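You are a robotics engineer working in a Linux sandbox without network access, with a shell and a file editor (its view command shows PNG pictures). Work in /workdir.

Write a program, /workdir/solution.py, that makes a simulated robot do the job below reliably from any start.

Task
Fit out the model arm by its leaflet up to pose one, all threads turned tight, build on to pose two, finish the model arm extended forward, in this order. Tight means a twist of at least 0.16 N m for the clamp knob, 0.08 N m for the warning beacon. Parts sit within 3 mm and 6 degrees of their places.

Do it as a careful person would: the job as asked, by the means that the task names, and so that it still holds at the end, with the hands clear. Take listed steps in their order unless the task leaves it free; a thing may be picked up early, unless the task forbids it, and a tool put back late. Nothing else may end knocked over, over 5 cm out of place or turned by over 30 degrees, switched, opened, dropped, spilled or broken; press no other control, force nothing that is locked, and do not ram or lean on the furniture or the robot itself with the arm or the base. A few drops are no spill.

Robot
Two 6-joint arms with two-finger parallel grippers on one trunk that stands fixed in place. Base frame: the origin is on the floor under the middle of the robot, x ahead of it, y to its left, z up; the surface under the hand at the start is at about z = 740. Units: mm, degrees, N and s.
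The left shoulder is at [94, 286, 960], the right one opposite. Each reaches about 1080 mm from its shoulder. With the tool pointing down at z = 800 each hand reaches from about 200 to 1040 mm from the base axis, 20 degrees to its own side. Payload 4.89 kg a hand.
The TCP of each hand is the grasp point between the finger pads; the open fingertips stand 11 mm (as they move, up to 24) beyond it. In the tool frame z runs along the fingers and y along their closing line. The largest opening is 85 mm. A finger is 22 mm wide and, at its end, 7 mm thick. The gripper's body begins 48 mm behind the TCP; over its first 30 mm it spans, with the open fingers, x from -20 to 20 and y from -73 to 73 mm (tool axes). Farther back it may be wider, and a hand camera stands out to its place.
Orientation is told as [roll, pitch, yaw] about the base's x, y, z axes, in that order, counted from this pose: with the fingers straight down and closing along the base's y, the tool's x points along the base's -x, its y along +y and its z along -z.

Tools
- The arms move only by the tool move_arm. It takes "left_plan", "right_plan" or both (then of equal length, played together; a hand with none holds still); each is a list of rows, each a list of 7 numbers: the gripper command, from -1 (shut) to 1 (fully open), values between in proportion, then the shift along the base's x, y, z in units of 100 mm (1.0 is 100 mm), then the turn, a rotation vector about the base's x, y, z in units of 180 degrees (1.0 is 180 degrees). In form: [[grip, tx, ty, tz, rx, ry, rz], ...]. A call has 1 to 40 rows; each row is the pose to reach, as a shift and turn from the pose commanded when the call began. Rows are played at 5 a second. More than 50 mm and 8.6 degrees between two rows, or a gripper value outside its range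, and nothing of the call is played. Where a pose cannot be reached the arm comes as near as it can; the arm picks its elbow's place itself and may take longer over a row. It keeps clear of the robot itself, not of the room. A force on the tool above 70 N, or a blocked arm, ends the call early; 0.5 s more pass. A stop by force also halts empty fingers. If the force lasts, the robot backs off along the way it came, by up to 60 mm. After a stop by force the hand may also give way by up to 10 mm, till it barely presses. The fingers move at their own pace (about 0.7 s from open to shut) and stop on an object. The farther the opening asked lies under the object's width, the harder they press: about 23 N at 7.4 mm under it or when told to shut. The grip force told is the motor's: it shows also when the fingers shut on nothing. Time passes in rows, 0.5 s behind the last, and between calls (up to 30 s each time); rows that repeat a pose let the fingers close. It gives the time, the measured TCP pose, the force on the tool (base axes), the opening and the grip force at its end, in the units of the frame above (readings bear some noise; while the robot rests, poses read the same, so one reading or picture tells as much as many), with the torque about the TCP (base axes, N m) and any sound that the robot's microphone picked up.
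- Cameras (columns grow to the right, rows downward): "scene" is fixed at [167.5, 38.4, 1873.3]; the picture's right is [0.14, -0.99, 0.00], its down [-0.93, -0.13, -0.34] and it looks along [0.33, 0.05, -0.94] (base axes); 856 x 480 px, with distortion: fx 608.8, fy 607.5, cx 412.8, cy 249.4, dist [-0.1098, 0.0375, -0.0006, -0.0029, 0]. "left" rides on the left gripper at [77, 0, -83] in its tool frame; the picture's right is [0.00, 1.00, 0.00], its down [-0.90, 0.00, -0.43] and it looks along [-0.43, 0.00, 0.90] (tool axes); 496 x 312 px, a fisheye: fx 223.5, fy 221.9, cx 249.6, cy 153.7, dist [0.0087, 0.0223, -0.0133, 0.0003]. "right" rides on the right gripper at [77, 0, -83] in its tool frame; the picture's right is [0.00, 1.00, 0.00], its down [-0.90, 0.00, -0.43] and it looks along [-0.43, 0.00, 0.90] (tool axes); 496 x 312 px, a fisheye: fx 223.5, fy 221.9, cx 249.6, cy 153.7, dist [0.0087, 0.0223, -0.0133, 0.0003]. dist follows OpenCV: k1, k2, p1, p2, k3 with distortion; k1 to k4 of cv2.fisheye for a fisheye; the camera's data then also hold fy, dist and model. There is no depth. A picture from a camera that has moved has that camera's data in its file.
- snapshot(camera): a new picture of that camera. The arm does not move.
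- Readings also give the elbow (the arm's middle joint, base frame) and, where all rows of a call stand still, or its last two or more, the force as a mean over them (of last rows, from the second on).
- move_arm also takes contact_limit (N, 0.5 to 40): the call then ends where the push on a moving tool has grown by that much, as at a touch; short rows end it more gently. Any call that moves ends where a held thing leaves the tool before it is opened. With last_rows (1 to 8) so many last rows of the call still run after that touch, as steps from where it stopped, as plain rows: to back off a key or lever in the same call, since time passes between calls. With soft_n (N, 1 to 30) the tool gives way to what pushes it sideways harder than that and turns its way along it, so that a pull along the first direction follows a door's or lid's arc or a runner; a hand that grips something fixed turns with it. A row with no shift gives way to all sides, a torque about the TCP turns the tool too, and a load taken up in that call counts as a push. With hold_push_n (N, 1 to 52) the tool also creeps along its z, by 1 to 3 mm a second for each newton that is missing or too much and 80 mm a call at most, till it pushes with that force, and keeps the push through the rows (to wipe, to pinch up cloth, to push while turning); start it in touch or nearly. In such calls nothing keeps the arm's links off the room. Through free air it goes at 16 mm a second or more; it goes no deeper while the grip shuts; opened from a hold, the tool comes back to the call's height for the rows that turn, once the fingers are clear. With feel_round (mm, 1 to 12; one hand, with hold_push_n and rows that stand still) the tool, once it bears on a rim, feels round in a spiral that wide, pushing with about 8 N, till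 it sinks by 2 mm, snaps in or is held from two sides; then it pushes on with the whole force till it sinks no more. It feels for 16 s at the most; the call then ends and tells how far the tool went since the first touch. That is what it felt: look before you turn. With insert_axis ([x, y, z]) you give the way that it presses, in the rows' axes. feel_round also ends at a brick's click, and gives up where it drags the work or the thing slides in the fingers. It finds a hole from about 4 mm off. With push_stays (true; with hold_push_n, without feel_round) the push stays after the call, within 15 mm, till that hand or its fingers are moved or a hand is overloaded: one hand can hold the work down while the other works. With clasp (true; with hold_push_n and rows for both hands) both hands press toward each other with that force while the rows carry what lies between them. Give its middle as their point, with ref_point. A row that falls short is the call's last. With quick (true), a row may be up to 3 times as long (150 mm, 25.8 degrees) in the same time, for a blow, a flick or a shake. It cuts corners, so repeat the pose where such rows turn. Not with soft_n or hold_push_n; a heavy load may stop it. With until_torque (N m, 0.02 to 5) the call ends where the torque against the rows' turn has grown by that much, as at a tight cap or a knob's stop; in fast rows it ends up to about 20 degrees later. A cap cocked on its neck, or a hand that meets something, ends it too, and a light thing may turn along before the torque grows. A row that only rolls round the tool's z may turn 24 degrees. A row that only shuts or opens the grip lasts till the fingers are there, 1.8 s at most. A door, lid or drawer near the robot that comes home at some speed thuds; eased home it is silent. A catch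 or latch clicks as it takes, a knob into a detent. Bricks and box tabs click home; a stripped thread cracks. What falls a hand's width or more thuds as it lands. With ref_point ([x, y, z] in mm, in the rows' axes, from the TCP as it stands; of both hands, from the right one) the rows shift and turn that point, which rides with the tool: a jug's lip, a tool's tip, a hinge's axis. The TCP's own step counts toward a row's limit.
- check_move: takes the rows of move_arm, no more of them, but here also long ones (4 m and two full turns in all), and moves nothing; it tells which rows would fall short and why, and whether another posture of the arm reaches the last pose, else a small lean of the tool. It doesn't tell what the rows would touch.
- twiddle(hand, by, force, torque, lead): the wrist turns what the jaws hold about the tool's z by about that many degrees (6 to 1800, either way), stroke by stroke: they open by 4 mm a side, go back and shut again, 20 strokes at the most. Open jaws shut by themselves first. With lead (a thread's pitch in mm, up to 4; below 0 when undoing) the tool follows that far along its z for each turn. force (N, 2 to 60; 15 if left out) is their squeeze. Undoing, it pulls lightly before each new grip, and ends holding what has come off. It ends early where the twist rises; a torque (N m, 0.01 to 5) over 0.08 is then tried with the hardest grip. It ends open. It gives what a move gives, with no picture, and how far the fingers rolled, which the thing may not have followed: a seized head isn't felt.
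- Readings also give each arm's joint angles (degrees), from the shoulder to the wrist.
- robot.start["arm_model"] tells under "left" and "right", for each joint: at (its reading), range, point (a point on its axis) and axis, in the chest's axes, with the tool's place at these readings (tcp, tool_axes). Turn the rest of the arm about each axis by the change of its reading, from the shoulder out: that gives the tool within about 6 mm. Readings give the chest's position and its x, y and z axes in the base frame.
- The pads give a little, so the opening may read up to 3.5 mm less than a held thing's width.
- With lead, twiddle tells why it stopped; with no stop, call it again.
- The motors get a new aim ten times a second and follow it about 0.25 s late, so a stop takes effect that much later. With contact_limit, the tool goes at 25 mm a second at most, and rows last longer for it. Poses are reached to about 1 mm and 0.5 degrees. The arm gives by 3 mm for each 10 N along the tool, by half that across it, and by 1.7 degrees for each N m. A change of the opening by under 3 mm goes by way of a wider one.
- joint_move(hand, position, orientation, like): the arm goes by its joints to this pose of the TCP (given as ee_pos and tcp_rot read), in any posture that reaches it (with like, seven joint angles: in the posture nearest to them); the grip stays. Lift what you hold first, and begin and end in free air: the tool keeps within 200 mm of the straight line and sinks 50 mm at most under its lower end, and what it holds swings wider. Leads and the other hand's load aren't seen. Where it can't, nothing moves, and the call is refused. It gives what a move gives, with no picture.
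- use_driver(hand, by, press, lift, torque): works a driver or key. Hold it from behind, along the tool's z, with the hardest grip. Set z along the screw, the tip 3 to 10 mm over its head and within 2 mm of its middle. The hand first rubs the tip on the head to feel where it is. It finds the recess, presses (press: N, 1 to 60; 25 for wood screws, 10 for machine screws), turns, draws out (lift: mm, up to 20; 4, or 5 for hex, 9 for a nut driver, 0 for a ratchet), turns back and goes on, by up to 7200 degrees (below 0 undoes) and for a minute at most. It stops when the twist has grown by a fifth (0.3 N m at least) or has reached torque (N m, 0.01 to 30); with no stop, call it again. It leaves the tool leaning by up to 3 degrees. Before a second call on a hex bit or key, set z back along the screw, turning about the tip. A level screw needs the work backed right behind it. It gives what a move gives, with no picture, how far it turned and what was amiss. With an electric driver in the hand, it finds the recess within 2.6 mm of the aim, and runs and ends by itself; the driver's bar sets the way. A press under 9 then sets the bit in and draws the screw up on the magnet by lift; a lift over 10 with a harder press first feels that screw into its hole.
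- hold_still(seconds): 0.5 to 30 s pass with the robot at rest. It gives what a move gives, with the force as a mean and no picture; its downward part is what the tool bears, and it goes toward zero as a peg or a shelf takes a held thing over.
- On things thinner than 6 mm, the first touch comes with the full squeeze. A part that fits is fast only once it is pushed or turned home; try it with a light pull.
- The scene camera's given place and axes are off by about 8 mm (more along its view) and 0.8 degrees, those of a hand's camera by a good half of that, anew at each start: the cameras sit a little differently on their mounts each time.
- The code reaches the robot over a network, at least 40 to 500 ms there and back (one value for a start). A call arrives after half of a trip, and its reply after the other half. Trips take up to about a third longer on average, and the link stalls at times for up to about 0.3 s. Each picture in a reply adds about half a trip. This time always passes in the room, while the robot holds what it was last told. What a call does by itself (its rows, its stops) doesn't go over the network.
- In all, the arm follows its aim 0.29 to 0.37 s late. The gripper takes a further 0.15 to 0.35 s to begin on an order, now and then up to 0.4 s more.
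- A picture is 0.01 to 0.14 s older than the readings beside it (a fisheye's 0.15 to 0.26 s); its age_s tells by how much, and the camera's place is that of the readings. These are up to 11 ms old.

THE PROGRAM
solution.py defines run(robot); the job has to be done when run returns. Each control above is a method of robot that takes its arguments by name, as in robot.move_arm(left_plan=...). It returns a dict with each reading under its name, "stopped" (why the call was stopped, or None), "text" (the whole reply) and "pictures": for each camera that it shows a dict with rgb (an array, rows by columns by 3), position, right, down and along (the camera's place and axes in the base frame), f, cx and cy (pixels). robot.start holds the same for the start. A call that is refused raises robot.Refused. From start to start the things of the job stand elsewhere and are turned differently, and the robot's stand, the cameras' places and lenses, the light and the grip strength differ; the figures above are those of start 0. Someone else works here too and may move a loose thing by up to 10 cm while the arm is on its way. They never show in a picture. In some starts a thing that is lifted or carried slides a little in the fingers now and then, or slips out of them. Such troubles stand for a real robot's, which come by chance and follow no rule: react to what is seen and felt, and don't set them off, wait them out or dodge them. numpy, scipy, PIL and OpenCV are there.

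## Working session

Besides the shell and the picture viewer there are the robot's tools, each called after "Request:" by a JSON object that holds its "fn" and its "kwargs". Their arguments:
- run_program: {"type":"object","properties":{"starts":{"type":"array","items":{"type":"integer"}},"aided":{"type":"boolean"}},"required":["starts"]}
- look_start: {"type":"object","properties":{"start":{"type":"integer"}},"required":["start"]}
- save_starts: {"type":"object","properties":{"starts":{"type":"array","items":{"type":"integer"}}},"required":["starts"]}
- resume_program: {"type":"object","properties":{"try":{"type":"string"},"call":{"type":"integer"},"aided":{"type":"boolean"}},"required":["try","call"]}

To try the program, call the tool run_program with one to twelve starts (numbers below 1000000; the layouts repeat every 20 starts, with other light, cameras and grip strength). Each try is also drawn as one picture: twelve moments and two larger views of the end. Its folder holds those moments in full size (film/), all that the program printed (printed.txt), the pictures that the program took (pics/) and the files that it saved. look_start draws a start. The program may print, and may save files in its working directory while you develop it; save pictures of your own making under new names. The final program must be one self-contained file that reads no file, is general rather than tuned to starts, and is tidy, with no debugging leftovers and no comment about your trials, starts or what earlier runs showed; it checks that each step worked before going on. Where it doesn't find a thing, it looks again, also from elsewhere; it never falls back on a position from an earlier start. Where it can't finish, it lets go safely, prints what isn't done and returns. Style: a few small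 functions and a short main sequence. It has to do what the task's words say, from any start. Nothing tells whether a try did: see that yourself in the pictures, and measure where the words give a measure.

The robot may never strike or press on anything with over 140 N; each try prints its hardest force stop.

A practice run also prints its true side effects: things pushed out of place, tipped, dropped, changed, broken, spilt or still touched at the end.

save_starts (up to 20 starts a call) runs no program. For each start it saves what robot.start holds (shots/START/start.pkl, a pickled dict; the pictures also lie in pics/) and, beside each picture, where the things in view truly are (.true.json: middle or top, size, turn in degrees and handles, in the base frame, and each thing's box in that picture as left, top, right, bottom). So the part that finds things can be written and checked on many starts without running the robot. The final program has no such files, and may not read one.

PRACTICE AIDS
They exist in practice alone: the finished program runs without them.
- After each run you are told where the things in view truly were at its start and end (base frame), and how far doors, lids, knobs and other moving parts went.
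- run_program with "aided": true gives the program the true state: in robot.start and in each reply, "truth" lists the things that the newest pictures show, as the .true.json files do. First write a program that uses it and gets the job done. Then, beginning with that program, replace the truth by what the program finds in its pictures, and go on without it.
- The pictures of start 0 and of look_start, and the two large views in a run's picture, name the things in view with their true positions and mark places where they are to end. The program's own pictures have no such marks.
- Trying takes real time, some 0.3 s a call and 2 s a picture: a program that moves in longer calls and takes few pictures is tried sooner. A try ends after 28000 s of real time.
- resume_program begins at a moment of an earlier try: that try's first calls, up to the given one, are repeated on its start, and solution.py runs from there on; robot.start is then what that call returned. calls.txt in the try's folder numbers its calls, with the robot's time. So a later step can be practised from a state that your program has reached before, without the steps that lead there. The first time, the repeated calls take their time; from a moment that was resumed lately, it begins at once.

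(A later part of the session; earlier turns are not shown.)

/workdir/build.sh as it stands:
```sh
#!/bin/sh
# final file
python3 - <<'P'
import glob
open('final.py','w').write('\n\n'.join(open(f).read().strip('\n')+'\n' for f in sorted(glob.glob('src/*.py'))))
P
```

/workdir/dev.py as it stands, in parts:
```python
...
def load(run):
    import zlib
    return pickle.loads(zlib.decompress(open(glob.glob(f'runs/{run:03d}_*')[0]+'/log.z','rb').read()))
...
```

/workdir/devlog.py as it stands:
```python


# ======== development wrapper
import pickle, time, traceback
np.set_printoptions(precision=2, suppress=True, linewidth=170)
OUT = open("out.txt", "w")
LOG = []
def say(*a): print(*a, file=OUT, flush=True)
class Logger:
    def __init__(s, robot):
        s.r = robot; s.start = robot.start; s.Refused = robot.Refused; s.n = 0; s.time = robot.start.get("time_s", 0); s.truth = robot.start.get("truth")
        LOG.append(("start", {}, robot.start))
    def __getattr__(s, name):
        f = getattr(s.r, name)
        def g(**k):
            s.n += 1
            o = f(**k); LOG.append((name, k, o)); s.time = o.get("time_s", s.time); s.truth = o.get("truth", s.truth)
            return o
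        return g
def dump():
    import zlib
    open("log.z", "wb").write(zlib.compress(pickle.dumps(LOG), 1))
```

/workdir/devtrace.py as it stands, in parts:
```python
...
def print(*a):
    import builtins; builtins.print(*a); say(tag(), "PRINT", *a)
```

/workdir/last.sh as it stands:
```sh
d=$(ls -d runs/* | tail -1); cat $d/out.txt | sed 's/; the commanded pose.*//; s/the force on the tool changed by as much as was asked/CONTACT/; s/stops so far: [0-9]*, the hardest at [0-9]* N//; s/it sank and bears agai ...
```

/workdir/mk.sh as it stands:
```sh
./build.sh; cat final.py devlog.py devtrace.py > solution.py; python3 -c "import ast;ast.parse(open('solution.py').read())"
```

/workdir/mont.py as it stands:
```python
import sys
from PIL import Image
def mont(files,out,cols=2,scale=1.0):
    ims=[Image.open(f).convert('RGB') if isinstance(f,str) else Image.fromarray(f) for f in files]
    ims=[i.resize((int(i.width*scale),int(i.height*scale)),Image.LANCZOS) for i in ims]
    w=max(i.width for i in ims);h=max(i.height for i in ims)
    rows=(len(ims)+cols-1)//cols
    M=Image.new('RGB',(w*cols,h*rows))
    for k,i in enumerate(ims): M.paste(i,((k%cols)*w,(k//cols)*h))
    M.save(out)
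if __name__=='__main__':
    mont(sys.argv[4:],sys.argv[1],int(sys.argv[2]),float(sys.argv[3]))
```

```bash
cd /workdir && cat src/f_plan.py src/g_job.py; cat dev.py
```

```text
# ---------------------------------------------------------------- choosing grips

SPARE = 14.0  # how much wider than a thing the fingers open to take it
LOOSE = 8.0  # and to leave it
APPROACH = 70.0  # from how far they come in a straight line
STROKE = 150  # of the wrist on a thread


def grasps(part):
    """Tool poses that grip the part where it lies, across its axis, with the fingertips just off the table."""
    middle = carry(part.pose, [(0, 0, part.middle)])[0]
    height = max(middle[2] - 9, part.foot(part.pose) + 2.5)
    poses = []
    for turn in range(0, 360, 15 if part.round else 90):
        closing = spin(turn)[:3, 1]
        x, y, z = part.pose[:3, :3] @ closing
        for lean in range(-55, 56, 5) if abs(z) < 0.13 else ():
            aside = np.clip(lean / 4, -9, 9)
            tip = (*middle[:2], height + (11 - abs(aside)) * abs(np.sin(np.radians(lean))))
            pose = tool_pose(tip, 0, lean, np.degrees(np.arctan2(-x, y)))
            poses.append(pose @ frame((aside, 0, -fingertip(part.width(closing)))))
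    return np.array(poses).reshape(-1, 4, 4)


def strain(hand, paths, gap, bodies):
    """For each row of tool poses, a cost that grows near things and near joint limits; infinite if it is blocked."""
    slack = hand.arm.slack(hand.arm.solve(paths.reshape(-1, 4, 4))[0]).reshape(paths.shape[:2]).min(1)
    costs = np.where(slack > 0, np.maximum(20 - slack, 0) / 5, np.inf)
    reached = np.flatnonzero(slack > 0)
    if len(reached):
        room = hand.room(paths[reached].reshape(-1, 4, 4), gap, bodies)[0].reshape(len(reached), paths.shape[1], -1)
        costs[reached] += np.square(np.maximum(14 - room.min(1), 0)).sum(1) / 150
        costs[reached[room.min((1, 2)) < 0.5]] = np.inf
    return costs


def awkwardness(poses):
    """A cost that favours a tool that points down, with its camera towards the robot."""
    return 10 * (1 + poses[..., 2, 2]) + 1 - poses[..., 1, 1]


def approaches(tools):
    return np.stack([backed(tools, distance) for distance in (0, 20, 45, APPROACH)], 1)


def deliveries(tools, way_out, threaded):
    """The poses that each tool pose is reached through along the way out, and turned through on a thread."""
    poses = [shifted(tools, way_out * distance) for distance in (0, 15, 40, APPROACH)]
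    if threaded:
        poses += [shifted(tools, way_out * height) @ spin(angle) for angle in range(0, STROKE + 16, 15) for height in (0, 10)]
    return np.stack(poses, 1)


def choose_grip(hands, part, goals, way_out, threaded=False):
    """The best hand and grip to bring the part to one of the goals, with that goal's index; None if none will do."""
    tools, bodies = grasps(part), hands[0].world.bodies(but=part)
    grips = np.linalg.inv(tools) @ part.pose
    ends = goals @ np.linalg.inv(grips)[:, None]
    widths = part.width(grips[:, 1, :3]).round(-1)
    best, choice = np.inf, None
    for hand, width in itertools.product(hands, set(widths)):
        alike = np.flatnonzero(widths == width)
        width = part.width(grips[alike[0], 1, :3])
        taking = np.full(len(tools), np.inf)
        taking[alike] = strain(hand, approaches(tools[alike]), width + SPARE, bodies) + awkwardness(tools[alike])
        usable = np.isfinite(taking)[:, None] & (ends[..., 2, 2] < (-0.999 if threaded else -0.3))
        if not usable.any():
            continue
        _, first, same = np.unique(ends[usable].round(1) + 0.0, return_index=True, return_inverse=True, axis=0)
        paths = deliveries(ends[usable][first], way_out, threaded)
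        costs = strain(hand, paths, width + (SPARE if threaded else LOOSE), bodies)[same] + awkwardness(ends[usable])
        grasp, goal = np.nonzero(usable)
        costs += taking[grasp] - hand.arm.sign * (part.pose[1, 3] + goals[0, 1, 3]) / 600
        if costs.min() < best:
            best, choice = costs.min(), (hand, grips[grasp[costs.argmin()]], goal[costs.argmin()])
    return choice


# To turn a joint: the link that is held, its middle along the hinge, distances along it, its thickness and its width.
HOLDS = {"waist": ("shoulder", -5, (45, 55), 20, 46.5), "shoulder": ("shoulder", -5, (55, 65), 20, 45.5),
         "elbow": ("elbow", 15, (45, 55), 17.4, 37), "wrist": ("wrist", 15, (29, 32), None, 36)}


def choose_hold(hands, joint, angle):
    """The best hand and grip to turn a joint to the angle, with the link's width there; None if none will do.

    The fingers close on the link's narrow sides, so that they can twist it without levering on the joints below.
    """
    world = hands[0].world
    link, middle, distances, thickness, breadth = HOLDS[joint]
    stages = [{joint: stage} for stage in np.linspace(world.angles[joint], angle, 5)]
    best, choice = np.inf, None
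    for hand, skew in itertools.product(hands, (0, -25, 25, -35, 35, -45, 45)):
        width = np.dot(abs(spin(skew)[1, :2]), (thickness, breadth)) if thickness else breadth
        holds = np.array([spin(skew) @ tool_pose((0, 0, distance), 0, lean - 90) @ spin(flip)
                          for distance in distances for lean in (0, 10, 20, 35) for flip in (0, 180)])
        holds = shifted(backed(holds, fingertip(width) - 15), (middle, 0, 0))
        costs = np.full(len(holds), abs(skew) / 12 if thickness else 0.0)
        for stage in stages:
            tools = world.links(**stage)[link] @ holds
            paths = approaches(tools) if stage in (stages[0], stages[-1]) else tools[:, None]
            costs += (strain(hand, paths, width + SPARE, world.bodies(**stage)) + 0.3 * awkwardness(tools)) / len(stages)
        if costs.min() < best:
            best, choice = costs.min(), (hand, holds[costs.argmin()], width)
    return choice
# ---------------------------------------------------------------- the bench

class Bench:
    """The two hands and what they know. One hand works while the other waits aside."""

    def __init__(self, robot):
        self.world = World(table=740.0)
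        self.hands = [Hand(robot, side, self.world) for side in ("left", "right")]
        self.hand = self.hands[0]

    def use(self, hand):
        if hand is not self.hand:
            self.hand.park()
            self.hand = hand
        return hand

    def overview(self, lines=(700, 500)):
        """Views of the whole table from high up."""
        views = []
        for hand in sorted(self.hands, key=lambda hand: hand is not self.hand):
            self.use(hand).open(WIDEST)
            for x, y in ((lines[1], 350), (lines[0], 350), (lines[0], 110), (lines[1], 110)):
                hand.travel(tool_pose((x, y * hand.arm.sign + 25, self.world.table + HIGH)))
                views.append(hand.look())
        return views

    def survey(self):
        """Find the model and what stands round it, and learn how the cameras sit on the hands."""
        world = self.world
        for hand in self.hands:
            hand.go([shifted(hand.pose, (0, 0, world.table + HIGH - hand.pose[2, 3]))])
        self.hands[1].park()
        views = self.overview()
        base = spot_base(world, views)
        if base is None:
            views += self.overview(lines=(800, 400))
            base = spot_base(world, views)
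        if base is None:
            raise Trouble("the model arm is nowhere to be seen")
        world.base = base
        calibrate(world, views, (6, 4, 3, 2))
        map_clutter(world, views)
        spot_parts(world, views)
        for hand in reversed(self.hands):
            side = hand.arm.sign
            for height, aside, pitch, yaw in ((190, 0, -60, 0), (50, 0, -40, 0), (10, 90, -30, -60), (10, 90, 10, -30)):
                target = carry(world.base, [(0, 25 + aside * side, height)])[0]
                views.append(self.use(hand).look_at(target, pitch, yaw * side, distance=190))
        if calibrate(world, views, (4, 3, 2, 1.5, 1.5)) < 0.5:
            raise Trouble("the model arm does not look as it should")

    def find_again(self, part):
        """Look over the table anew for all loose parts, from other places too if this one doesn't show."""
        views = []
        for lines in ((700, 500), (790, 400)):
            views += self.overview(lines)
            spot_parts(self.world, views)
            if part.pose is not None:
                return
            part.dropped = True
        raise Trouble(f"the {part.name} is nowhere to be seen")

    def inspect(self, target, moved=()):
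        """Views of a place on the model from the front and from above; they also give its joint angles."""
        self.hand.open(WIDEST)
        views = [self.hand.look_at(target, -10), self.hand.look_at(target, -50)]
        measure_joints(self.world, views, moved)
        return views


# ---------------------------------------------------------------- taking a part and putting it on

def aim(bench, part, plan):
    """Bring a hand over the part and measure it there; gives the plan's choice for the place that was measured."""
    for _ in range(3):
        choice = plan()
        hand, grip = bench.use(choice[0]), choice[1]
        hand.open(part.width(grip[1, :3]) + SPARE)
        hand.travel(backed(part.pose @ np.linalg.inv(grip), APPROACH))
        before = part.pose
        if not measure_loose(bench.world, part, hand.look(), reach=9):
            break
        if np.linalg.norm((part.pose - before)[:3, 3]) < 6 and angle_between(before, part.pose) < 8:
            return choice
    part.pose = None
    raise Trouble(f"the {part.name} is not where it was")


def take(hand, part, grip):
    """Come down on the part, see that it is still there, grip it and lift it."""
    tool = part.pose @ np.linalg.inv(grip)
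    hand.go([backed(tool, APPROACH - 15)])
    there = not hand.follow([tool], contact_limit=6) and measure_loose(hand.world, part, hand.look(), reach=3)
    if there:
        tool = part.pose @ np.linalg.inv(grip)
        hand.settle(tool)
        hand.open(0)
        there = abs(hand.gap - part.width(grip[1, :3])) < 3.5
    if not there:
        hand.open(part.width(grip[1, :3]) + SPARE)
        hand.follow([backed(hand.pose, APPROACH)])
        part.pose = None
        raise Trouble(f"the {part.name} was not between the fingers")
    hand.held, hand.grip = part, shifted(grip, (np.linalg.inv(hand.pose) @ tool)[:3, 3] * (1, 0, 1))
    hand.go([backed(tool, APPROACH)])


def check_held(hand):
    """Make sure that the part is still in the fingers, and follow it if it slid."""
    part = hand.held
    if hand.gap < part.width(hand.grip[1, :3]) - 6:
        raise Trouble(f"the {part.name} slipped out of the fingers")
    hand.grip = measure_held(part, hand.grip, hand.look())


def leave(hand, way_out):
    """Open the fingers and draw them off the part."""
    part, hand.held = hand.held, None
    hand.open(part.width(hand.grip[1, :3]) + LOOSE)
    hand.follow([shifted(hand.pose, way_out * APPROACH)])


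def insert(hand, part, turn):
    """Push the held part onto its seat: home till it clicks, or as far as its thread."""
    seat = hand.world.seat(part) @ turn
    out = seat[:3, 2]

    def tool(height):
        return shifted(seat @ np.linalg.inv(hand.grip), out * height)

    def height():
        return (hand.pose @ hand.grip - seat)[:3, 3] @ out

    hand.travel(tool(APPROACH))
    hand.go([tool(part.depth + 6)])
    check_held(hand)
    hand.settle(tool(part.depth + 3))
    hand.sounds.clear()
    hand.follow([tool(0 if part.torque else -1)], step=1, contact_limit=4 if part.torque else 10)
    if height() > part.depth - 2.5:
        hand.play(np.array([hand.pose] * 3), hold_push_n=10, feel_round=3, insert_axis=list(-out))
    if height() > part.depth - 2.5:
        raise Trouble(f"the {part.name} does not go on")
    for force in () if part.torque else (14, 22):
        if not any("snap" in sound for sound in hand.sounds):
            hand.follow([shifted(hand.pose, -out * (height() + 5))], step=1, contact_limit=force)


def tighten(hand, part):
    """Screw the part down, stroke by stroke, till it is tight."""
    start = hand.pose
    for _ in range(5):
        stopped = hand.call("twiddle", hand=hand.side, by=1800, force=25, torque=part.torque, lead=1.25)
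        hand.opening = hand.gap
        if stopped and "twist" in stopped:
            return
        hand.go(hand.arm.sweep(hand.pose, shifted(start, (0, 0, (hand.pose - start)[2, 3]))), turn=20)
    raise Trouble(f"the {part.name} does not come tight")


def fit_part(bench, part):
    world = bench.world
    seat, turns = world.seat(part), part.alike()

    def plan():
        choice = choose_grip(bench.hands, part, seat @ turns, seat[:3, 2], threaded=bool(part.torque))
        if choice is None:
            raise Trouble(f"no grip brings the {part.name} to its place")
        return choice

    hand, grip, turn = aim(bench, part, plan)
    take(hand, part, grip)
    insert(hand, part, turns[turn])
    if part.torque:
        tighten(hand, part)
    leave(hand, seat[:3, 2])
    part.fitted = True
    views = bench.inspect(seat[:3, 3])
    part.fitted = False
    proud = measure_seated(world, part, views)
    if proud is None or proud > 1.5:
        raise Trouble(f"the {part.name} is not home")
    part.fitted = True


def turn_joint(bench, joint, angle):
    """Take the link beyond the joint and swing it to the angle."""
    world, link = bench.world, HOLDS[joint][0]
    choice = choose_hold(bench.hands, joint, angle)
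    if choice is None:
        raise Trouble(f"no grip turns the {joint}")
    hand, hold, width = bench.use(choice[0]), *choice[1:]
    tool = world.links()[link] @ hold
    hand.open(width + SPARE)
    hand.travel(backed(tool, APPROACH))
    hand.go([tool], contact_limit=8)
    hand.open(0)
    lag = np.copysign(2, angle - world.angles[joint])
    stages = np.linspace(world.angles[joint], angle + lag, 30)
    hand.follow([world.links(**{joint: stage})[link] @ hold for stage in stages], step=8, turn=3)
    hand.open(width + SPARE)
    hand.follow([backed(hand.pose, APPROACH)])
    world.angles[joint] = angle
    bench.inspect(world.links()[link][:3, 3], moved=[joint])


STEPS = ["rear clamp knob", "front clamp knob", "red motor", "stop button", "warning beacon", {"waist": 0},
         "yellow motor", "white encoder", {"shoulder": 60}, "green motor", "orange encoder",  # pose one
         {"elbow": 60}, "blue motor",  # pose two
         {"wrist": -30}, "force sensor", "model hand"]  # extended forward


def run(robot):
    bench = Bench(robot)
    bench.survey()
    for step in STEPS:
        if isinstance(step, dict):
            for joint, angle in step.items():
                turn_joint(bench, joint, angle)
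            continue
        part = bench.world.parts[step]
        for attempt in range(3):
            try:
                if part.pose is None:
                    bench.find_again(part)
                fit_part(bench, part)
                break
            except Trouble as trouble:
                print(trouble)
                if part.pose is not None:
                    raise
    bench.hand.park()
from final import *
import pickle, json, glob, time
from mont import mont
np.set_printoptions(precision=2,suppress=True,linewidth=170)
def truth_pose(part,t):
    R=spin(t['yaw'])@frame(turn=(t['tilt'],0,0))
    mid=(part.corners.min(0)+part.corners.max(0))/2
    return frame(t['centre'])@R@frame(-mid)
def truth_world(things,w=None):
    w=w or World(740.0); knobs=['rear clamp knob','front clamp knob']
    for t in things:
        n=t['name']
        if n=='clamp knob': n=knobs.pop(0)
        if n in w.parts: w.parts[n].pose=truth_pose(w.parts[n],t)
        if n in('model arm shoulder','model arm turret'): w.base=frame((*t['pivot'][:2],740))
    return w
def start_truth(s):
    T={}
    for c in ('left','right','scene'):
        for t in json.load(open(f'shots/{s}/pics/000_{c}.true.json'))['things']: T[t['name'],tuple(t['centre'])]=t
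    return list(T.values())
PAL=np.array([(60,0,60),(120,170,130),(0,0,0),(230,230,230),(255,0,0),(255,140,0),(255,255,0),(0,200,0),(0,0,255),(160,0,255)],np.uint8)
def load(run):
    import zlib
    return pickle.loads(zlib.decompress(open(glob.glob(f'runs/{run:03d}_*')[0]+'/log.z','rb').read()))
def flip(im): return np.ascontiguousarray(im[::-1,::-1]).astype(np.uint8)
def views_from(L):
    st=L[0][2]; cams={h:Camera(st['pictures'][h]) for h in('left','right')}; last=st; V=[]
    for i,(n,k,o) in enumerate(L[1:]):
        if n=='snapshot':
            if k['camera']!='scene':
                v=View(o['pictures'][k['camera']],cams[k['camera']],min(85,last[k['camera']+'_finger_gap'])); v.side=k['camera']; v.call=i+1; v.truth=o.get('truth'); v.last=last; V.append(v)
        elif 'left_ee_pos' in o: last=o
    return V,cams
def overlay(v,bodies,sc=3,box=None,others=()):
    im=cv2.resize(v.rgb.astype(np.uint8),None,fx=sc,fy=sc,interpolation=cv2.INTER_CUBIC)
    for (pose,_),(P,_) in zip(bodies,outlines(v,bodies,others)):
        for u,w in (v.project(carry(pose,P))+.5)*sc-.5: cv2.circle(im,(int(round(u)),int(round(w))),1,(255,0,255),-1)
    if box is not None:
        c=v.project(np.array(box[0],float)); x,y=np.clip(((c-box[1])*sc).astype(int),0,None); im=im[y:y+2*box[1]*sc,x:x+2*box[1]*sc]
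    return flip(im)
class FakeRobot:
    def __init__(s,start): s.start=start
def rpy_of(T): return Rotation.from_matrix(T[:3,:3]*[-1,1,-1]).as_euler('xyz',degrees=True).round()
ORDER=["rear clamp knob","front clamp knob","red motor","stop button","warning beacon",("waist",0),"yellow motor","white encoder",("shoulder",60),"green motor","orange encoder",("elbow",60),"blue motor",("wrist",-30),"force sensor","model hand"]
```

```bash
cd /workdir && sed -i 's/^def say(\*a): print(\*a, file=OUT, flush=True)/def say(*a): OUT.write(" ".join(map(str, a)) + "\\n"); OUT.flush()/' devlog.py && grep -n "def say" devlog.py && sh mk.sh
```

```text
8:def say(*a): OUT.write(" ".join(map(str, a)) + "\n"); OUT.flush()
```

Request:
{"fn": "run_program", "kwargs": {"starts": [0], "aided": true}}

```text
start 0: the program ran to its end; ended at 434 s after 115 calls; force stops 0; side effects: none; picture: runs/015_start0/film.png
truly, at the start (base frame, mm): clamp knob middle [367.0, 312.0, 750.0], turned 34.0 degrees; clamp knob middle [427.0, 117.0, 750.0], turned -92.0 degrees; warning beacon middle [581.0, 459.0, 760.0], turned -155.0 degrees; stop button middle [525.0, -212.0, 752.0], turned -175.0 degrees; red motor middle [626.0, 390.0, 758.0], turned 49.0 degrees; yellow motor middle [543.0, 257.0, 757.0], turned -82.0 degrees; white encoder middle [499.0, 365.0, 747.0], turned -73.0 degrees; green motor middle [549.0, 147.0, 754.0], turned -68.0 degrees; orange encoder middle [653.0, -192.0, 747.0], turned -68.0 degrees; blue motor middle [534.0, 48.0, 750.0], turned -78.0 degrees; force sensor middle [498.0, -277.0, 752.0], turned 81.0 degrees; model hand middle [676.0, -28.0, 763.0], turned -165.0 degrees; model arm wrist middle [688.0, 119.0, 1022.0], turned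 to -0.0 degrees (shut -100.0, open 100.0); model arm elbow middle [683.0, 122.0, 957.0], turned to 0.0 degrees (shut -30.0, open 135.0); model arm shoulder middle [666.0, 132.0, 871.0], turned to 0.0 degrees (shut -30.0, open 90.0); arm leaflet middle [870.0, 409.0, 873.0], turned -89.0 degrees
truly, at the end (base frame, mm): clamp knob middle [624.0, 268.0, 758.0], turned 52.0 degrees; clamp knob middle [624.0, 42.0, 762.0], turned 122.0 degrees; warning beacon middle [581.0, 459.0, 760.0], turned -155.0 degrees; stop button middle [525.0, -212.0, 752.0], turned -175.0 degrees; red motor middle [626.0, 390.0, 758.0], turned 49.0 degrees; yellow motor middle [510.0, 181.0, 757.0], turned -85.0 degrees; white encoder middle [499.0, 365.0, 747.0], turned -73.0 degrees; green motor middle [549.0, 147.0, 754.0], turned -68.0 degrees; orange encoder middle [653.0, -192.0, 747.0], turned -68.0 degrees; blue motor middle [534.0, 48.0, 750.0], turned -78.0 degrees; force sensor middle [498.0, -277.0, 752.0], turned 81.0 degrees; model hand middle [676.0, -28.0, 763.0], turned -165.0 degrees; model arm turret middle [657.0, 131.0, 808.0], turned to 23.7 degrees (shut -30.0, open 30.0); model arm shoulder middle [665.0, 125.0, 870.0], turned to 7.4 degrees (shut -30.0, open 90.0); model arm elbow middle [683.0, 112.0, 956.0], turned to 0.0 degrees (shut -30.0, open 135.0); model arm wrist middle [688.0, 103.0, 1021.0], turned to 0.0 degrees (shut -100.0, open 100.0)
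truly, parts that move: model arm wrist turns from -100 (shut) to 100 (open) degrees: -0 at the start, -0 to -0 on the way, 0 at the end; model arm elbow turns from -30 (shut) to 135 (open) degrees: 0 at the start, 0 to 0 on the way, 0 at the end; model arm shoulder turns from -30 (shut) to 90 (open) degrees: 0 at the start, -0.1 to 8.9 on the way, 7.4 at the end; model arm turret turns from -30 (shut) to 30 (open) degrees: -0 at the start, -0 to 30 on the way, 23.7 at the end
the front clamp knob does not come tight
CRASH (hand, part)
    ~~~~~~~^^^^^^^^^^^^
  File "solution.py", line 1260, in tighten
    raise Trouble(f"the {part.name} does not come tight")
<run_path>.Trouble: the front clamp knob does not come tight
```

```bash
cd /workdir && sh last.sh | cut -c1-260
```

```text
 30 38.1 calibrate 0.87 [670.14 129.37 736.97] [-29.97 -0.14 -0.25 0.22] [array([ 0.72, -1.2 , -1.52, -0.14, 0.03, -0.02]), array([-0.76, 1.67, -0.93, -0. , 0.03, -0.15])] [ 0.17 -0.09 0.13]
 30 38.1 spot_parts [('rear cla', (368, 312, 0)), ('front cl', (429, 116, 0)), ('red moto', (630, 389, 0)), ('stop but', (524, -215, 0)), ('warning ', (581, 460, 0)), ('yellow m', (559, 261, 90)), ('white en', (500, 367, 0)), ('green mo', (564, 156, 90)), ('or
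 55 79.6 calibrate 0.88 [670.61 129.59 740.07] [-29.98 0.1 -0.11 -0.2 ] [array([-0.2 , -0.08, -4.28, -0.22, 0.14, 0.01]), array([-0.5 , 1.04, -2.41, -0.09, 0.1 , -0.12])] [ 1.27 -0.5 1.1 ]
 55 79.6 choose_grip rear clamp knob left [0. 0. 0.] -> [ 0. 0. 15.]
 59 88.3 measure_loose True [368.54 311.96 740.07] yaw 90.0 err [ 1.54 -0.04 0.07] true yaw 34.0 tilt 0
 63 94.1 measure_loose True [368.58 312.05 740.07] yaw 90.0 err [1.58 0.05 0.07] true yaw 34.0 tilt 0
 69 102.0 measure_held d [-0.36 -0.13 0.46] [ 0. -0.12 -0. ] err [ 1.31 -0.49 0.1 ] true yaw 49.0 tilt 0 | unmoved err [ 0.94 -0.45 0.55] true yaw 49.0 tilt 0
 73 107.7 call left move_arm [('contact_limit', 4)] rel [0.79 0.32 7.51] F [ 0.4 -0.7 0.2] T [ 0.09 -0.05 0.02] gap 28.2 row10: CONTACT
 74 175.0 call left twiddle [('by', 1800)] rel [0.72 0.45 4.41] F [ 0.1 -0.3 0.5] T [-0.01 -0.01 -0.03] gap 42.0 fingers rolled: 1070.0 strokes: 7
 76 246.7 call left twiddle [('by', 1800)] rel [0.51 0.36 1.41] F [0.6 0.2 0.7] T [0.02 0.01 0.01] gap 41.6 fingers rolled: 1070.0 strokes: 7
 78 263.1 call left twiddle [('by', 1800)] rel [0.54 0.15 1.71] F [ 0.2 0.5 -0.3] T [ 0.02 0. -0.02] gap 41.8 fingers rolled: 8.0 strokes: 2 stopped: the twist at the wrist rose to the torque asked for
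 87 274.6 measure_joints 0.81 [-29.85 -0.56 -0.11 -0.2 ] {'turret': -0.0, 'shoulder': 0.0, 'elbow': 0.0, 'wrist': -0.0}
 87 274.6 measure_seated rear clamp knob -0.01 err [ 0.62 -0.41 0.07] true yaw 52.0 tilt 0
 87 274.6 choose_grip front clamp knob left [0. 0. 0.] -> [ 0. 0. 105.]
 91 280.6 measure_loose True [428.22 116.43 740.07] yaw 90.0 err [ 1.22 -0.57 0.07] true yaw -92.0 tilt 0
 95 286.4 measure_loose True [428.38 116.65 740.07] yaw 90.0 err [ 1.38 -0.35 0.07] true yaw -92.0 tilt 0
 101 296.4 measure_held d [-0.18 -0.12 0.59] [ 0. -0.03 -0. ] err [1.09 0.4 0. ] true yaw 12.0 tilt 0 | unmoved err [1.02 0.2 0.59] true yaw 12.0 tilt 0
 105 302.0 call left move_arm [('contact_limit', 4)] rel [0.71 0.4 7.62] F [0.8 0.4 0.3] T [0.02 0. 0. ] gap 28.0 row9: CONTACT
 106 368.6 call left twiddle [('by', 1800)] rel [0.38 0.43 3.92] F [0.7 0.2 0. ] T [-0.02 0. 0.05] gap 42.3 fingers rolled: 733.0 strokes: 8
 108 419.4 call left twiddle [('by', 1800)] rel [-17.14 5.04 36.15] F [-5.5 -0.1 -0.6] T [ 0.07 -0.55 0.32] gap 84.9 stopped: CONTACT
 110 426.0 call left twiddle [('by', 1800)] rel [ 1.2 1.53 36.04] F [0. 0.1 0.2] T [0.01 0.02 0.01] gap 0.0 fingers rolled: 0.0 strokes: 0 stopped: the jaws are shut, and hold nothing
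 112 429.4 call left twiddle [('by', 1800)] rel [ 0.82 -0.15 36.02] F [0.9 0.2 0.5] T [0.02 0.01 0.02] gap 0.0 fingers rolled: 0.0 strokes: 0 stopped: the jaws are shut, and hold nothing
 114 432.9 call left twiddle [('by', 1800)] rel [ 0.82 0.65 36.12] F [ 0.9 -1. -0.4] T [0.01 0.03 0.02] gap 0.0 fingers rolled: 0.0 strokes: 0 stopped: the jaws are shut, and hold nothing
 115 434.1 PRINT the front clamp knob does not come tight
 115 434.1 Traceback (most recent call last):
 File "solution.py", line 1406, in run
 try: _run(RB[0])
 ~~~~^^^^^^^
 File "solution.py", line 1328, in run
 fit_part(bench, part)
 ~~~~~~~~^^^^^^^^^^^^^
 File "solution.py", line 1277, in fit_part
 tighten(hand, part)
 ~~~~~~~^^^^^^^^^^^^
 File "solution.py", line 1260, in tighten
 raise Trouble(f"the {part.name} does not come tight")
<run_path>.Trouble: the front clamp knob does not come tight

 115 434.1 PRINT CRASH (hand, part)
 ~~~~~~~^^^^^^^^^^^^
 File "solution.py", line 1260, in tighten
 raise Trouble(f"the {part.name} does not come tight")
<run_path>.Trouble: the front clamp knob does not come tight

 115 434.1 end cpu 11.246624223
```

View /workdir/runs/015_start0/film.png

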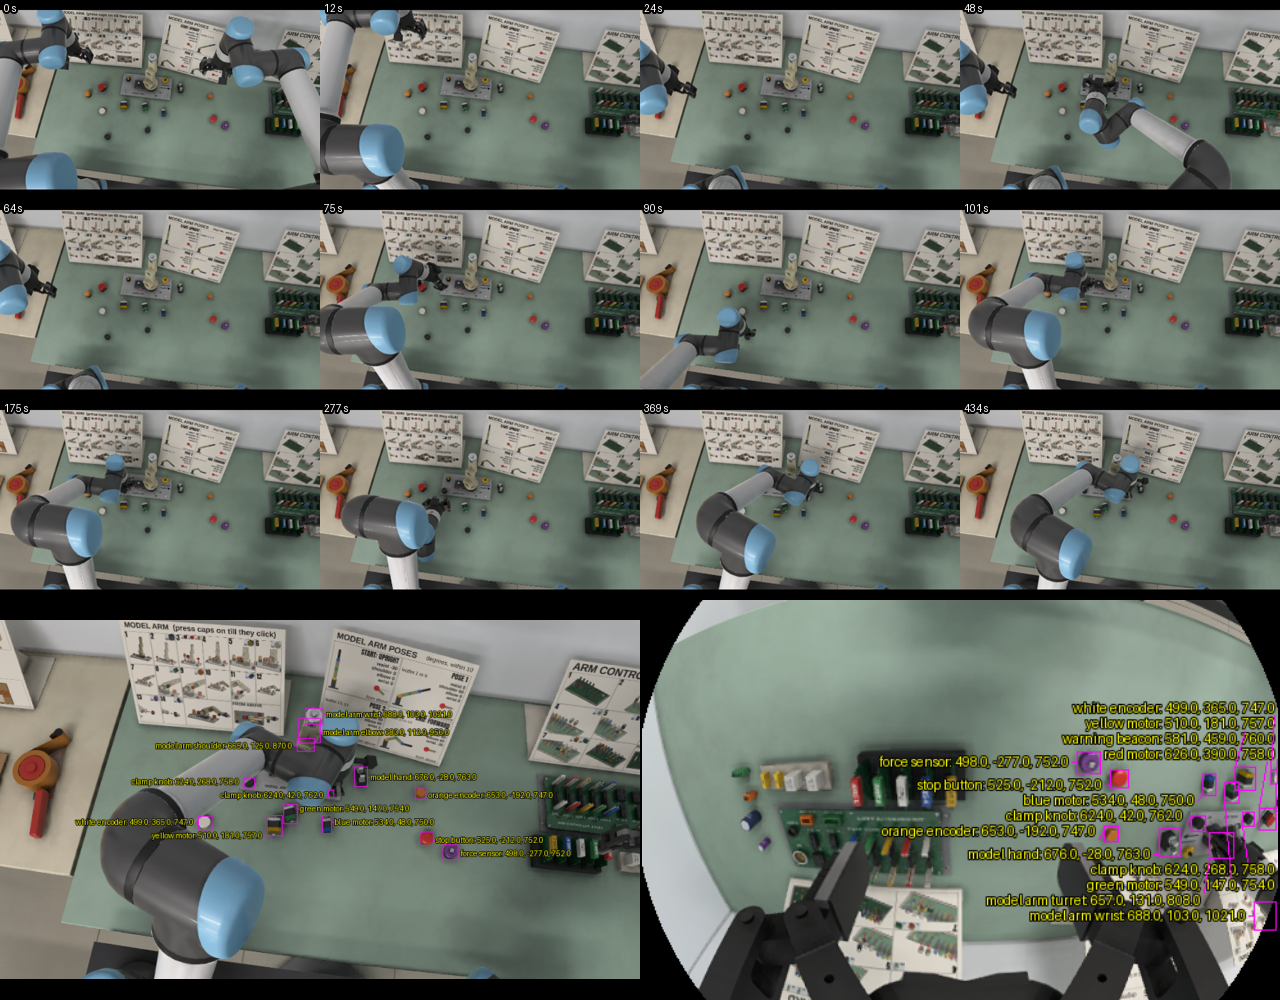

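```bash
cd /workdir && cat > t2.py <<'E'
from dev import *
L=load(15)
for i in list(range(72,80))+list(range(103,112)):
    n,k,o=L[i]
    if 'left_ee_pos' in o:
        print(i,n,{a:b for a,b in k.items() if 'plan' not in a},o['time_s'],o['left_ee_pos'],o['left_tcp_rot'],o['left_joint angles'],o['left_finger_gap'],o['stopped'])
        print('    ',[l for l in o['text'].split('\n') if not l.startswith(('left_','right_','chest','time_s'))])
        print('    ',{t['name']:t['now'] for t in o.get('truth',[]) if 'now' in t})
print(L[0][2]['arm_model']['left'])
E
python3 t2.py | cut -c1-330; ls runs/015_start0 runs/015_start0/film; cat runs/015_start0/calls.txt | tail -14
```

```text
72 move_arm {} 105.1 [623.1, 268.0, 791.5] [-0.2, 0.5, 15.1] [1.7, 29.8, 0.0, 109.0, 138.3, 89.7, 16.8] 28.2 None
     ["left joints allow a turn about the tool's z of: [190.0, -150.0]"]
     {'model arm turret': -0.0, 'model arm shoulder': 0.0, 'model arm elbow': 0.0}
73 move_arm {'contact_limit': 4} 107.7 [624.1, 268.0, 783.9] [0.2, 0.1, 15.1] [1.9, 30.6, 0.0, 109.2, 139.7, 90.1, 17.0] 28.2 stopped in row 10 (left hand): the force on the tool changed by as much as was asked; the commanded pose now lies on the row's line, as far along as the tool got
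     ["left joints allow a turn about the tool's z of: [190.0, -150.0]", "stopped in row 10 (left hand): the force on the tool changed by as much as was asked; the commanded pose now lies on the row's line, as far along as the tool got"]
     {'model arm turret': -0.0, 'model arm shoulder': 0.0, 'model arm elbow': 0.0}
74 twiddle {'hand': 'left', 'by': 1800, 'force': 25, 'torque': 0.22, 'lead': 1.25} 175.0 [623.9, 268.1, 780.8] [0.4, 0.7, -155.0] [1.8, 30.8, 0.0, 110.0, 141.6, 90.0, -153.2] 42.0 None
     ['fingers rolled: 1070.0', 'strokes: 7']
     {'model arm turret': -0.0, 'model arm shoulder': 0.0, 'model arm elbow': 0.0}
75 move_arm {} 177.8 [623.3, 267.8, 780.8] [0.3, -0.1, 15.1] [2.0, 30.9, 0.0, 109.5, 140.4, 90.3, 17.0] 42.0 None
     ["left joints allow a turn about the tool's z of: [190.0, -150.0]"]
     {'model arm turret': -0.0, 'model arm shoulder': 0.0, 'model arm elbow': 0.0}
76 twiddle {'hand': 'left', 'by': 1800, 'force': 25, 'torque': 0.22, 'lead': 1.25} 246.7 [624.1, 268.2, 777.8] [0.4, -0.2, -154.8] [1.6, 31.2, 0.0, 109.6, 140.8, 89.6, -153.2] 41.6 None
     ['fingers rolled: 1070.0', 'strokes: 7']
     {'model arm turret': -0.0, 'model arm shoulder': 0.0, 'model arm elbow': 0.0}
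77 move_arm {} 249.5 [624.0, 267.8, 778.1] [0.1, 0.2, 14.7] [1.9, 31.3, 0.0, 109.3, 140.3, 90.1, 16.6] 41.6 None
     ["left joints allow a turn about the tool's z of: [190.0, -150.0]"]
     {'model arm turret': -0.0, 'model arm shoulder': 0.0, 'model arm elbow': 0.0}
78 twiddle {'hand': 'left', 'by': 1800, 'force': 25, 'torque': 0.22, 'lead': 1.25} 263.1 [623.9, 267.9, 778.1] [0.1, 0.2, 1.9] [1.9, 31.3, 0.0, 109.3, 140.3, 90.1, 3.8] 41.8 the twist at the wrist rose to the torque asked for
     ['fingers rolled: 8.0', 'strokes: 2', 'stopped: the twist at the wrist rose to the torque asked for']
     {'model arm turret': -0.0, 'model arm shoulder': 0.0, 'model arm elbow': 0.0}
79 move_arm {} 265.2 [623.9, 267.9, 778.1] [0.1, 0.2, 1.9] [1.9, 31.3, 0.0, 109.3, 140.3, 90.1, 3.8] 36.1 None
     ["left joints allow a turn about the tool's z of: [170.0, -170.0]"]
     {'model arm turret': -0.0, 'model arm shoulder': 0.0, 'model arm elbow': 0.0}
103 move_arm {} 298.5 [623.7, 41.5, 792.6] [0.4, -0.1, 105.0] [22.4, 39.2, 0.0, 91.2, 130.0, 89.8, 127.4] 28.0 None
     ["left joints allow a turn about the tool's z of: [300.0, -40.0]"]
     {'model arm turret': -0.0, 'model arm shoulder': 0.0, 'model arm elbow': 0.0, 'model arm wrist': -0.0}
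104 move_arm {} 299.5 [623.7, 41.4, 791.8] [-0.1, 0.0, 105.0] [22.5, 39.2, 0.0, 91.6, 130.9, 90.1, 127.5] 28.0 None
     ["left joints allow a turn about the tool's z of: [300.0, -40.0]"]
     {'model arm turret': -0.0, 'model arm shoulder': 0.0, 'model arm elbow': 0.0, 'model arm wrist': -0.0}
105 move_arm {'contact_limit': 4} 302.0 [624.0, 42.0, 784.5] [-0.1, 0.0, 105.0] [22.5, 39.8, 0.0, 91.8, 131.6, 90.1, 127.4] 28.0 stopped in row 9 (left hand): the force on the tool changed by as much as was asked; the commanded pose now lies on the row's line, as far along as the tool got
     ["left joints allow a turn about the tool's z of: [300.0, -40.0]", "stopped in row 9 (left hand): the force on the tool changed by as much as was asked; the commanded pose now lies on the row's line, as far along as the tool got"]
     {'model arm turret': -0.0, 'model arm shoulder': 0.0, 'model arm elbow': 0.0, 'model arm wrist': -0.0}
106 twiddle {'hand': 'left', 'by': 1800, 'force': 25, 'torque': 0.22, 'lead': 1.25} 368.6 [624.1, 42.1, 780.8] [-0.3, 0.0, -95.7] [22.4, 40.2, 0.0, 91.6, 131.6, 89.9, -73.3] 42.3 None
     ['fingers rolled: 733.0', 'strokes: 8']
     {'model arm turret': 23.4, 'model arm shoulder': -0.1, 'model arm elbow': -0.0, 'model arm wrist': -0.0}
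107 move_arm {} 371.8 [623.9, 42.2, 780.7] [0.1, -0.2, 104.9] [22.5, 40.2, 0.0, 91.6, 131.7, 90.1, 127.4] 42.3 None
     ["left joints allow a turn about the tool's z of: [300.0, -40.0]"]
     {'model arm turret': 23.4, 'model arm shoulder': -0.1, 'model arm elbow': -0.0, 'model arm wrist': -0.0}
108 twiddle {'hand': 'left', 'by': 1800, 'force': 25, 'torque': 0.22, 'lead': 1.25} 419.4 [602.1, 48.0, 812.7] [8.2, 3.3, -129.0] [23.0, 33.3, 0.0, 102.0, 144.1, 90.9, -106.3] 84.9 the force on the tool changed by as much as was asked; the commanded pose is now the measured one
     ['stopped: the force on the tool changed by as much as was asked; the commanded pose is now the measured one', 'fingers rolled: 202.0', 'strokes: 2']
     {'model arm turret': 30.0, 'model arm shoulder': 8.9, 'model arm elbow': 0.0, 'model arm wrist': 0.0}
109 move_arm {} 422.8 [624.0, 42.3, 812.9] [-1.2, -1.2, 104.3] [23.0, 37.4, 0.0, 90.9, 128.5, 91.7, 127.3] 84.9 None
     ["left joints allow a turn about the tool's z of: [300.0, -40.0]"]
     {'model arm turret': 23.7, 'model arm shoulder': 7.4, 'model arm elbow': 0.0, 'model arm wrist': 0.0}
110 twiddle {'hand': 'left', 'by': 1800, 'force': 25, 'torque': 0.22, 'lead': 1.25} 426.0 [624.1, 42.4, 812.9] [-1.2, -1.2, 104.3] [23.0, 37.4, 0.0, 90.9, 128.5, 91.6, 127.3] 0.0 the jaws are shut, and hold nothing
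     ['fingers rolled: 0.0', 'strokes: 0', 'stopped: the jaws are shut, and hold nothing']
     {'model arm turret': 23.7, 'model arm shoulder': 7.4, 'model arm elbow': 0.0, 'model arm wrist': 0.0}
111 move_arm {} 427.1 [624.1, 41.5, 812.8] [-0.1, 0.1, 105.1] [22.5, 37.4, 0.0, 90.9, 128.4, 89.9, 127.6] 0.0 None
     ["left joints allow a turn about the tool's z of: [300.0, -40.0]"]
     {'model arm turret': 23.7, 'model arm shoulder': 7.4, 'model arm elbow': 0.0, 'model arm wrist': 0.0}
{'at': [-14.37, 6.48, 0.0, 94.76, 101.24, 90.0, -14.37], 'range': [[-170.0, 170.0], [-95.0, 112.0], [0.0, 0.0], [2.0, 164.0], [-66.0, 273.0], [-170.0, 170.0], [-175.0, 175.0]], 'point': [[60.0, 420.0, 0.0], [94.2, 286.3, 0.0], [94.2, 286.3, 0.0], [108.2, 425.1, 422.3], [480.7, 520.5, 345.9], [512.2, 397.5, 345.9], [609.1, 422.3,
runs/015_start0:
calls.txt
film
film.png
log.z
out.txt
pics
printed.txt
solution.py

runs/015_start0/film:
00_0s.png
01_12s.png
02_24s.png
03_48s.png
04_64s.png
05_75s.png
06_90s.png
07_101s.png
08_175s.png
09_277s.png
10_369s.png
11_434s.png
102 297.5 s move_arm
103 298.5 s move_arm
104 299.5 s move_arm
105 302.0 s move_arm
106 368.6 s twiddle
107 371.8 s move_arm
108 419.4 s twiddle
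109 422.8 s move_arm
110 426.0 s twiddle
111 427.1 s move_arm
112 429.4 s twiddle
113 430.6 s move_arm
114 432.9 s twiddle
115 434.1 s move_arm
```

```bash
cd /workdir && cat > t2.py <<'E'
from dev import *
for r in range(3,16):
    try: L=load(r)
    except Exception as e: continue
    last=None
    for i,(n,k,o) in enumerate(L):
        if n=='twiddle':
            h=k['hand']
            print(r,i,h,k['by'],k.get('torque'),'yaw',last[h+'_tcp_rot'][2],'->',o[h+'_tcp_rot'][2],'j',last[h+'_joint angles'][-1],'->',o[h+'_joint angles'][-1],'dz',round(o[h+'_ee_pos'][2]-last[h+'_ee_pos'][2],1),'dt',round(o['time_s']-last['time_s'],1),[l for l in o['text'].split('\n') if not l.startswith(('left_','right_','chest','time_s'))])
        if 'left_ee_pos' in o: last=o
E
python3 t2.py | cut -c1-260; ls runs
```

```text
15 74 left 1800 0.22 yaw 15.1 -> -155.0 j 17.0 -> -153.2 dz -3.1 dt 67.3 ['fingers rolled: 1070.0', 'strokes: 7']
15 76 left 1800 0.22 yaw 15.1 -> -154.8 j 17.0 -> -153.2 dz -3.0 dt 68.9 ['fingers rolled: 1070.0', 'strokes: 7']
15 78 left 1800 0.22 yaw 14.7 -> 1.9 j 16.6 -> 3.8 dz 0.0 dt 13.6 ['fingers rolled: 8.0', 'strokes: 2', 'stopped: the twist at the wrist rose to the torque asked for']
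15 106 left 1800 0.22 yaw 105.0 -> -95.7 j 127.4 -> -73.3 dz -3.7 dt 66.6 ['fingers rolled: 733.0', 'strokes: 8']
15 108 left 1800 0.22 yaw 104.9 -> -129.0 j 127.4 -> -106.3 dz 32.0 dt 47.6 ['stopped: the force on the tool changed by as much as was asked; the commanded pose is now the measured one', 'fingers rolled: 202.0', 'strokes: 2']
15 110 left 1800 0.22 yaw 104.3 -> 104.3 j 127.3 -> 127.3 dz 0.0 dt 3.2 ['fingers rolled: 0.0', 'strokes: 0', 'stopped: the jaws are shut, and hold nothing']
15 112 left 1800 0.22 yaw 105.1 -> 105.1 j 127.6 -> 127.6 dz 0.1 dt 2.3 ['fingers rolled: 0.0', 'strokes: 0', 'stopped: the jaws are shut, and hold nothing']
15 114 left 1800 0.22 yaw 105.1 -> 105.1 j 127.5 -> 127.5 dz 0.0 dt 2.3 ['fingers rolled: 0.0', 'strokes: 0', 'stopped: the jaws are shut, and hold nothing']
002_start1
003_start0
004_start0
005_start0
006_start0
007_start0
008_start0
009_start0
010_start0
011_start0
012_start0
013_start0
014_start0
015_start0
```

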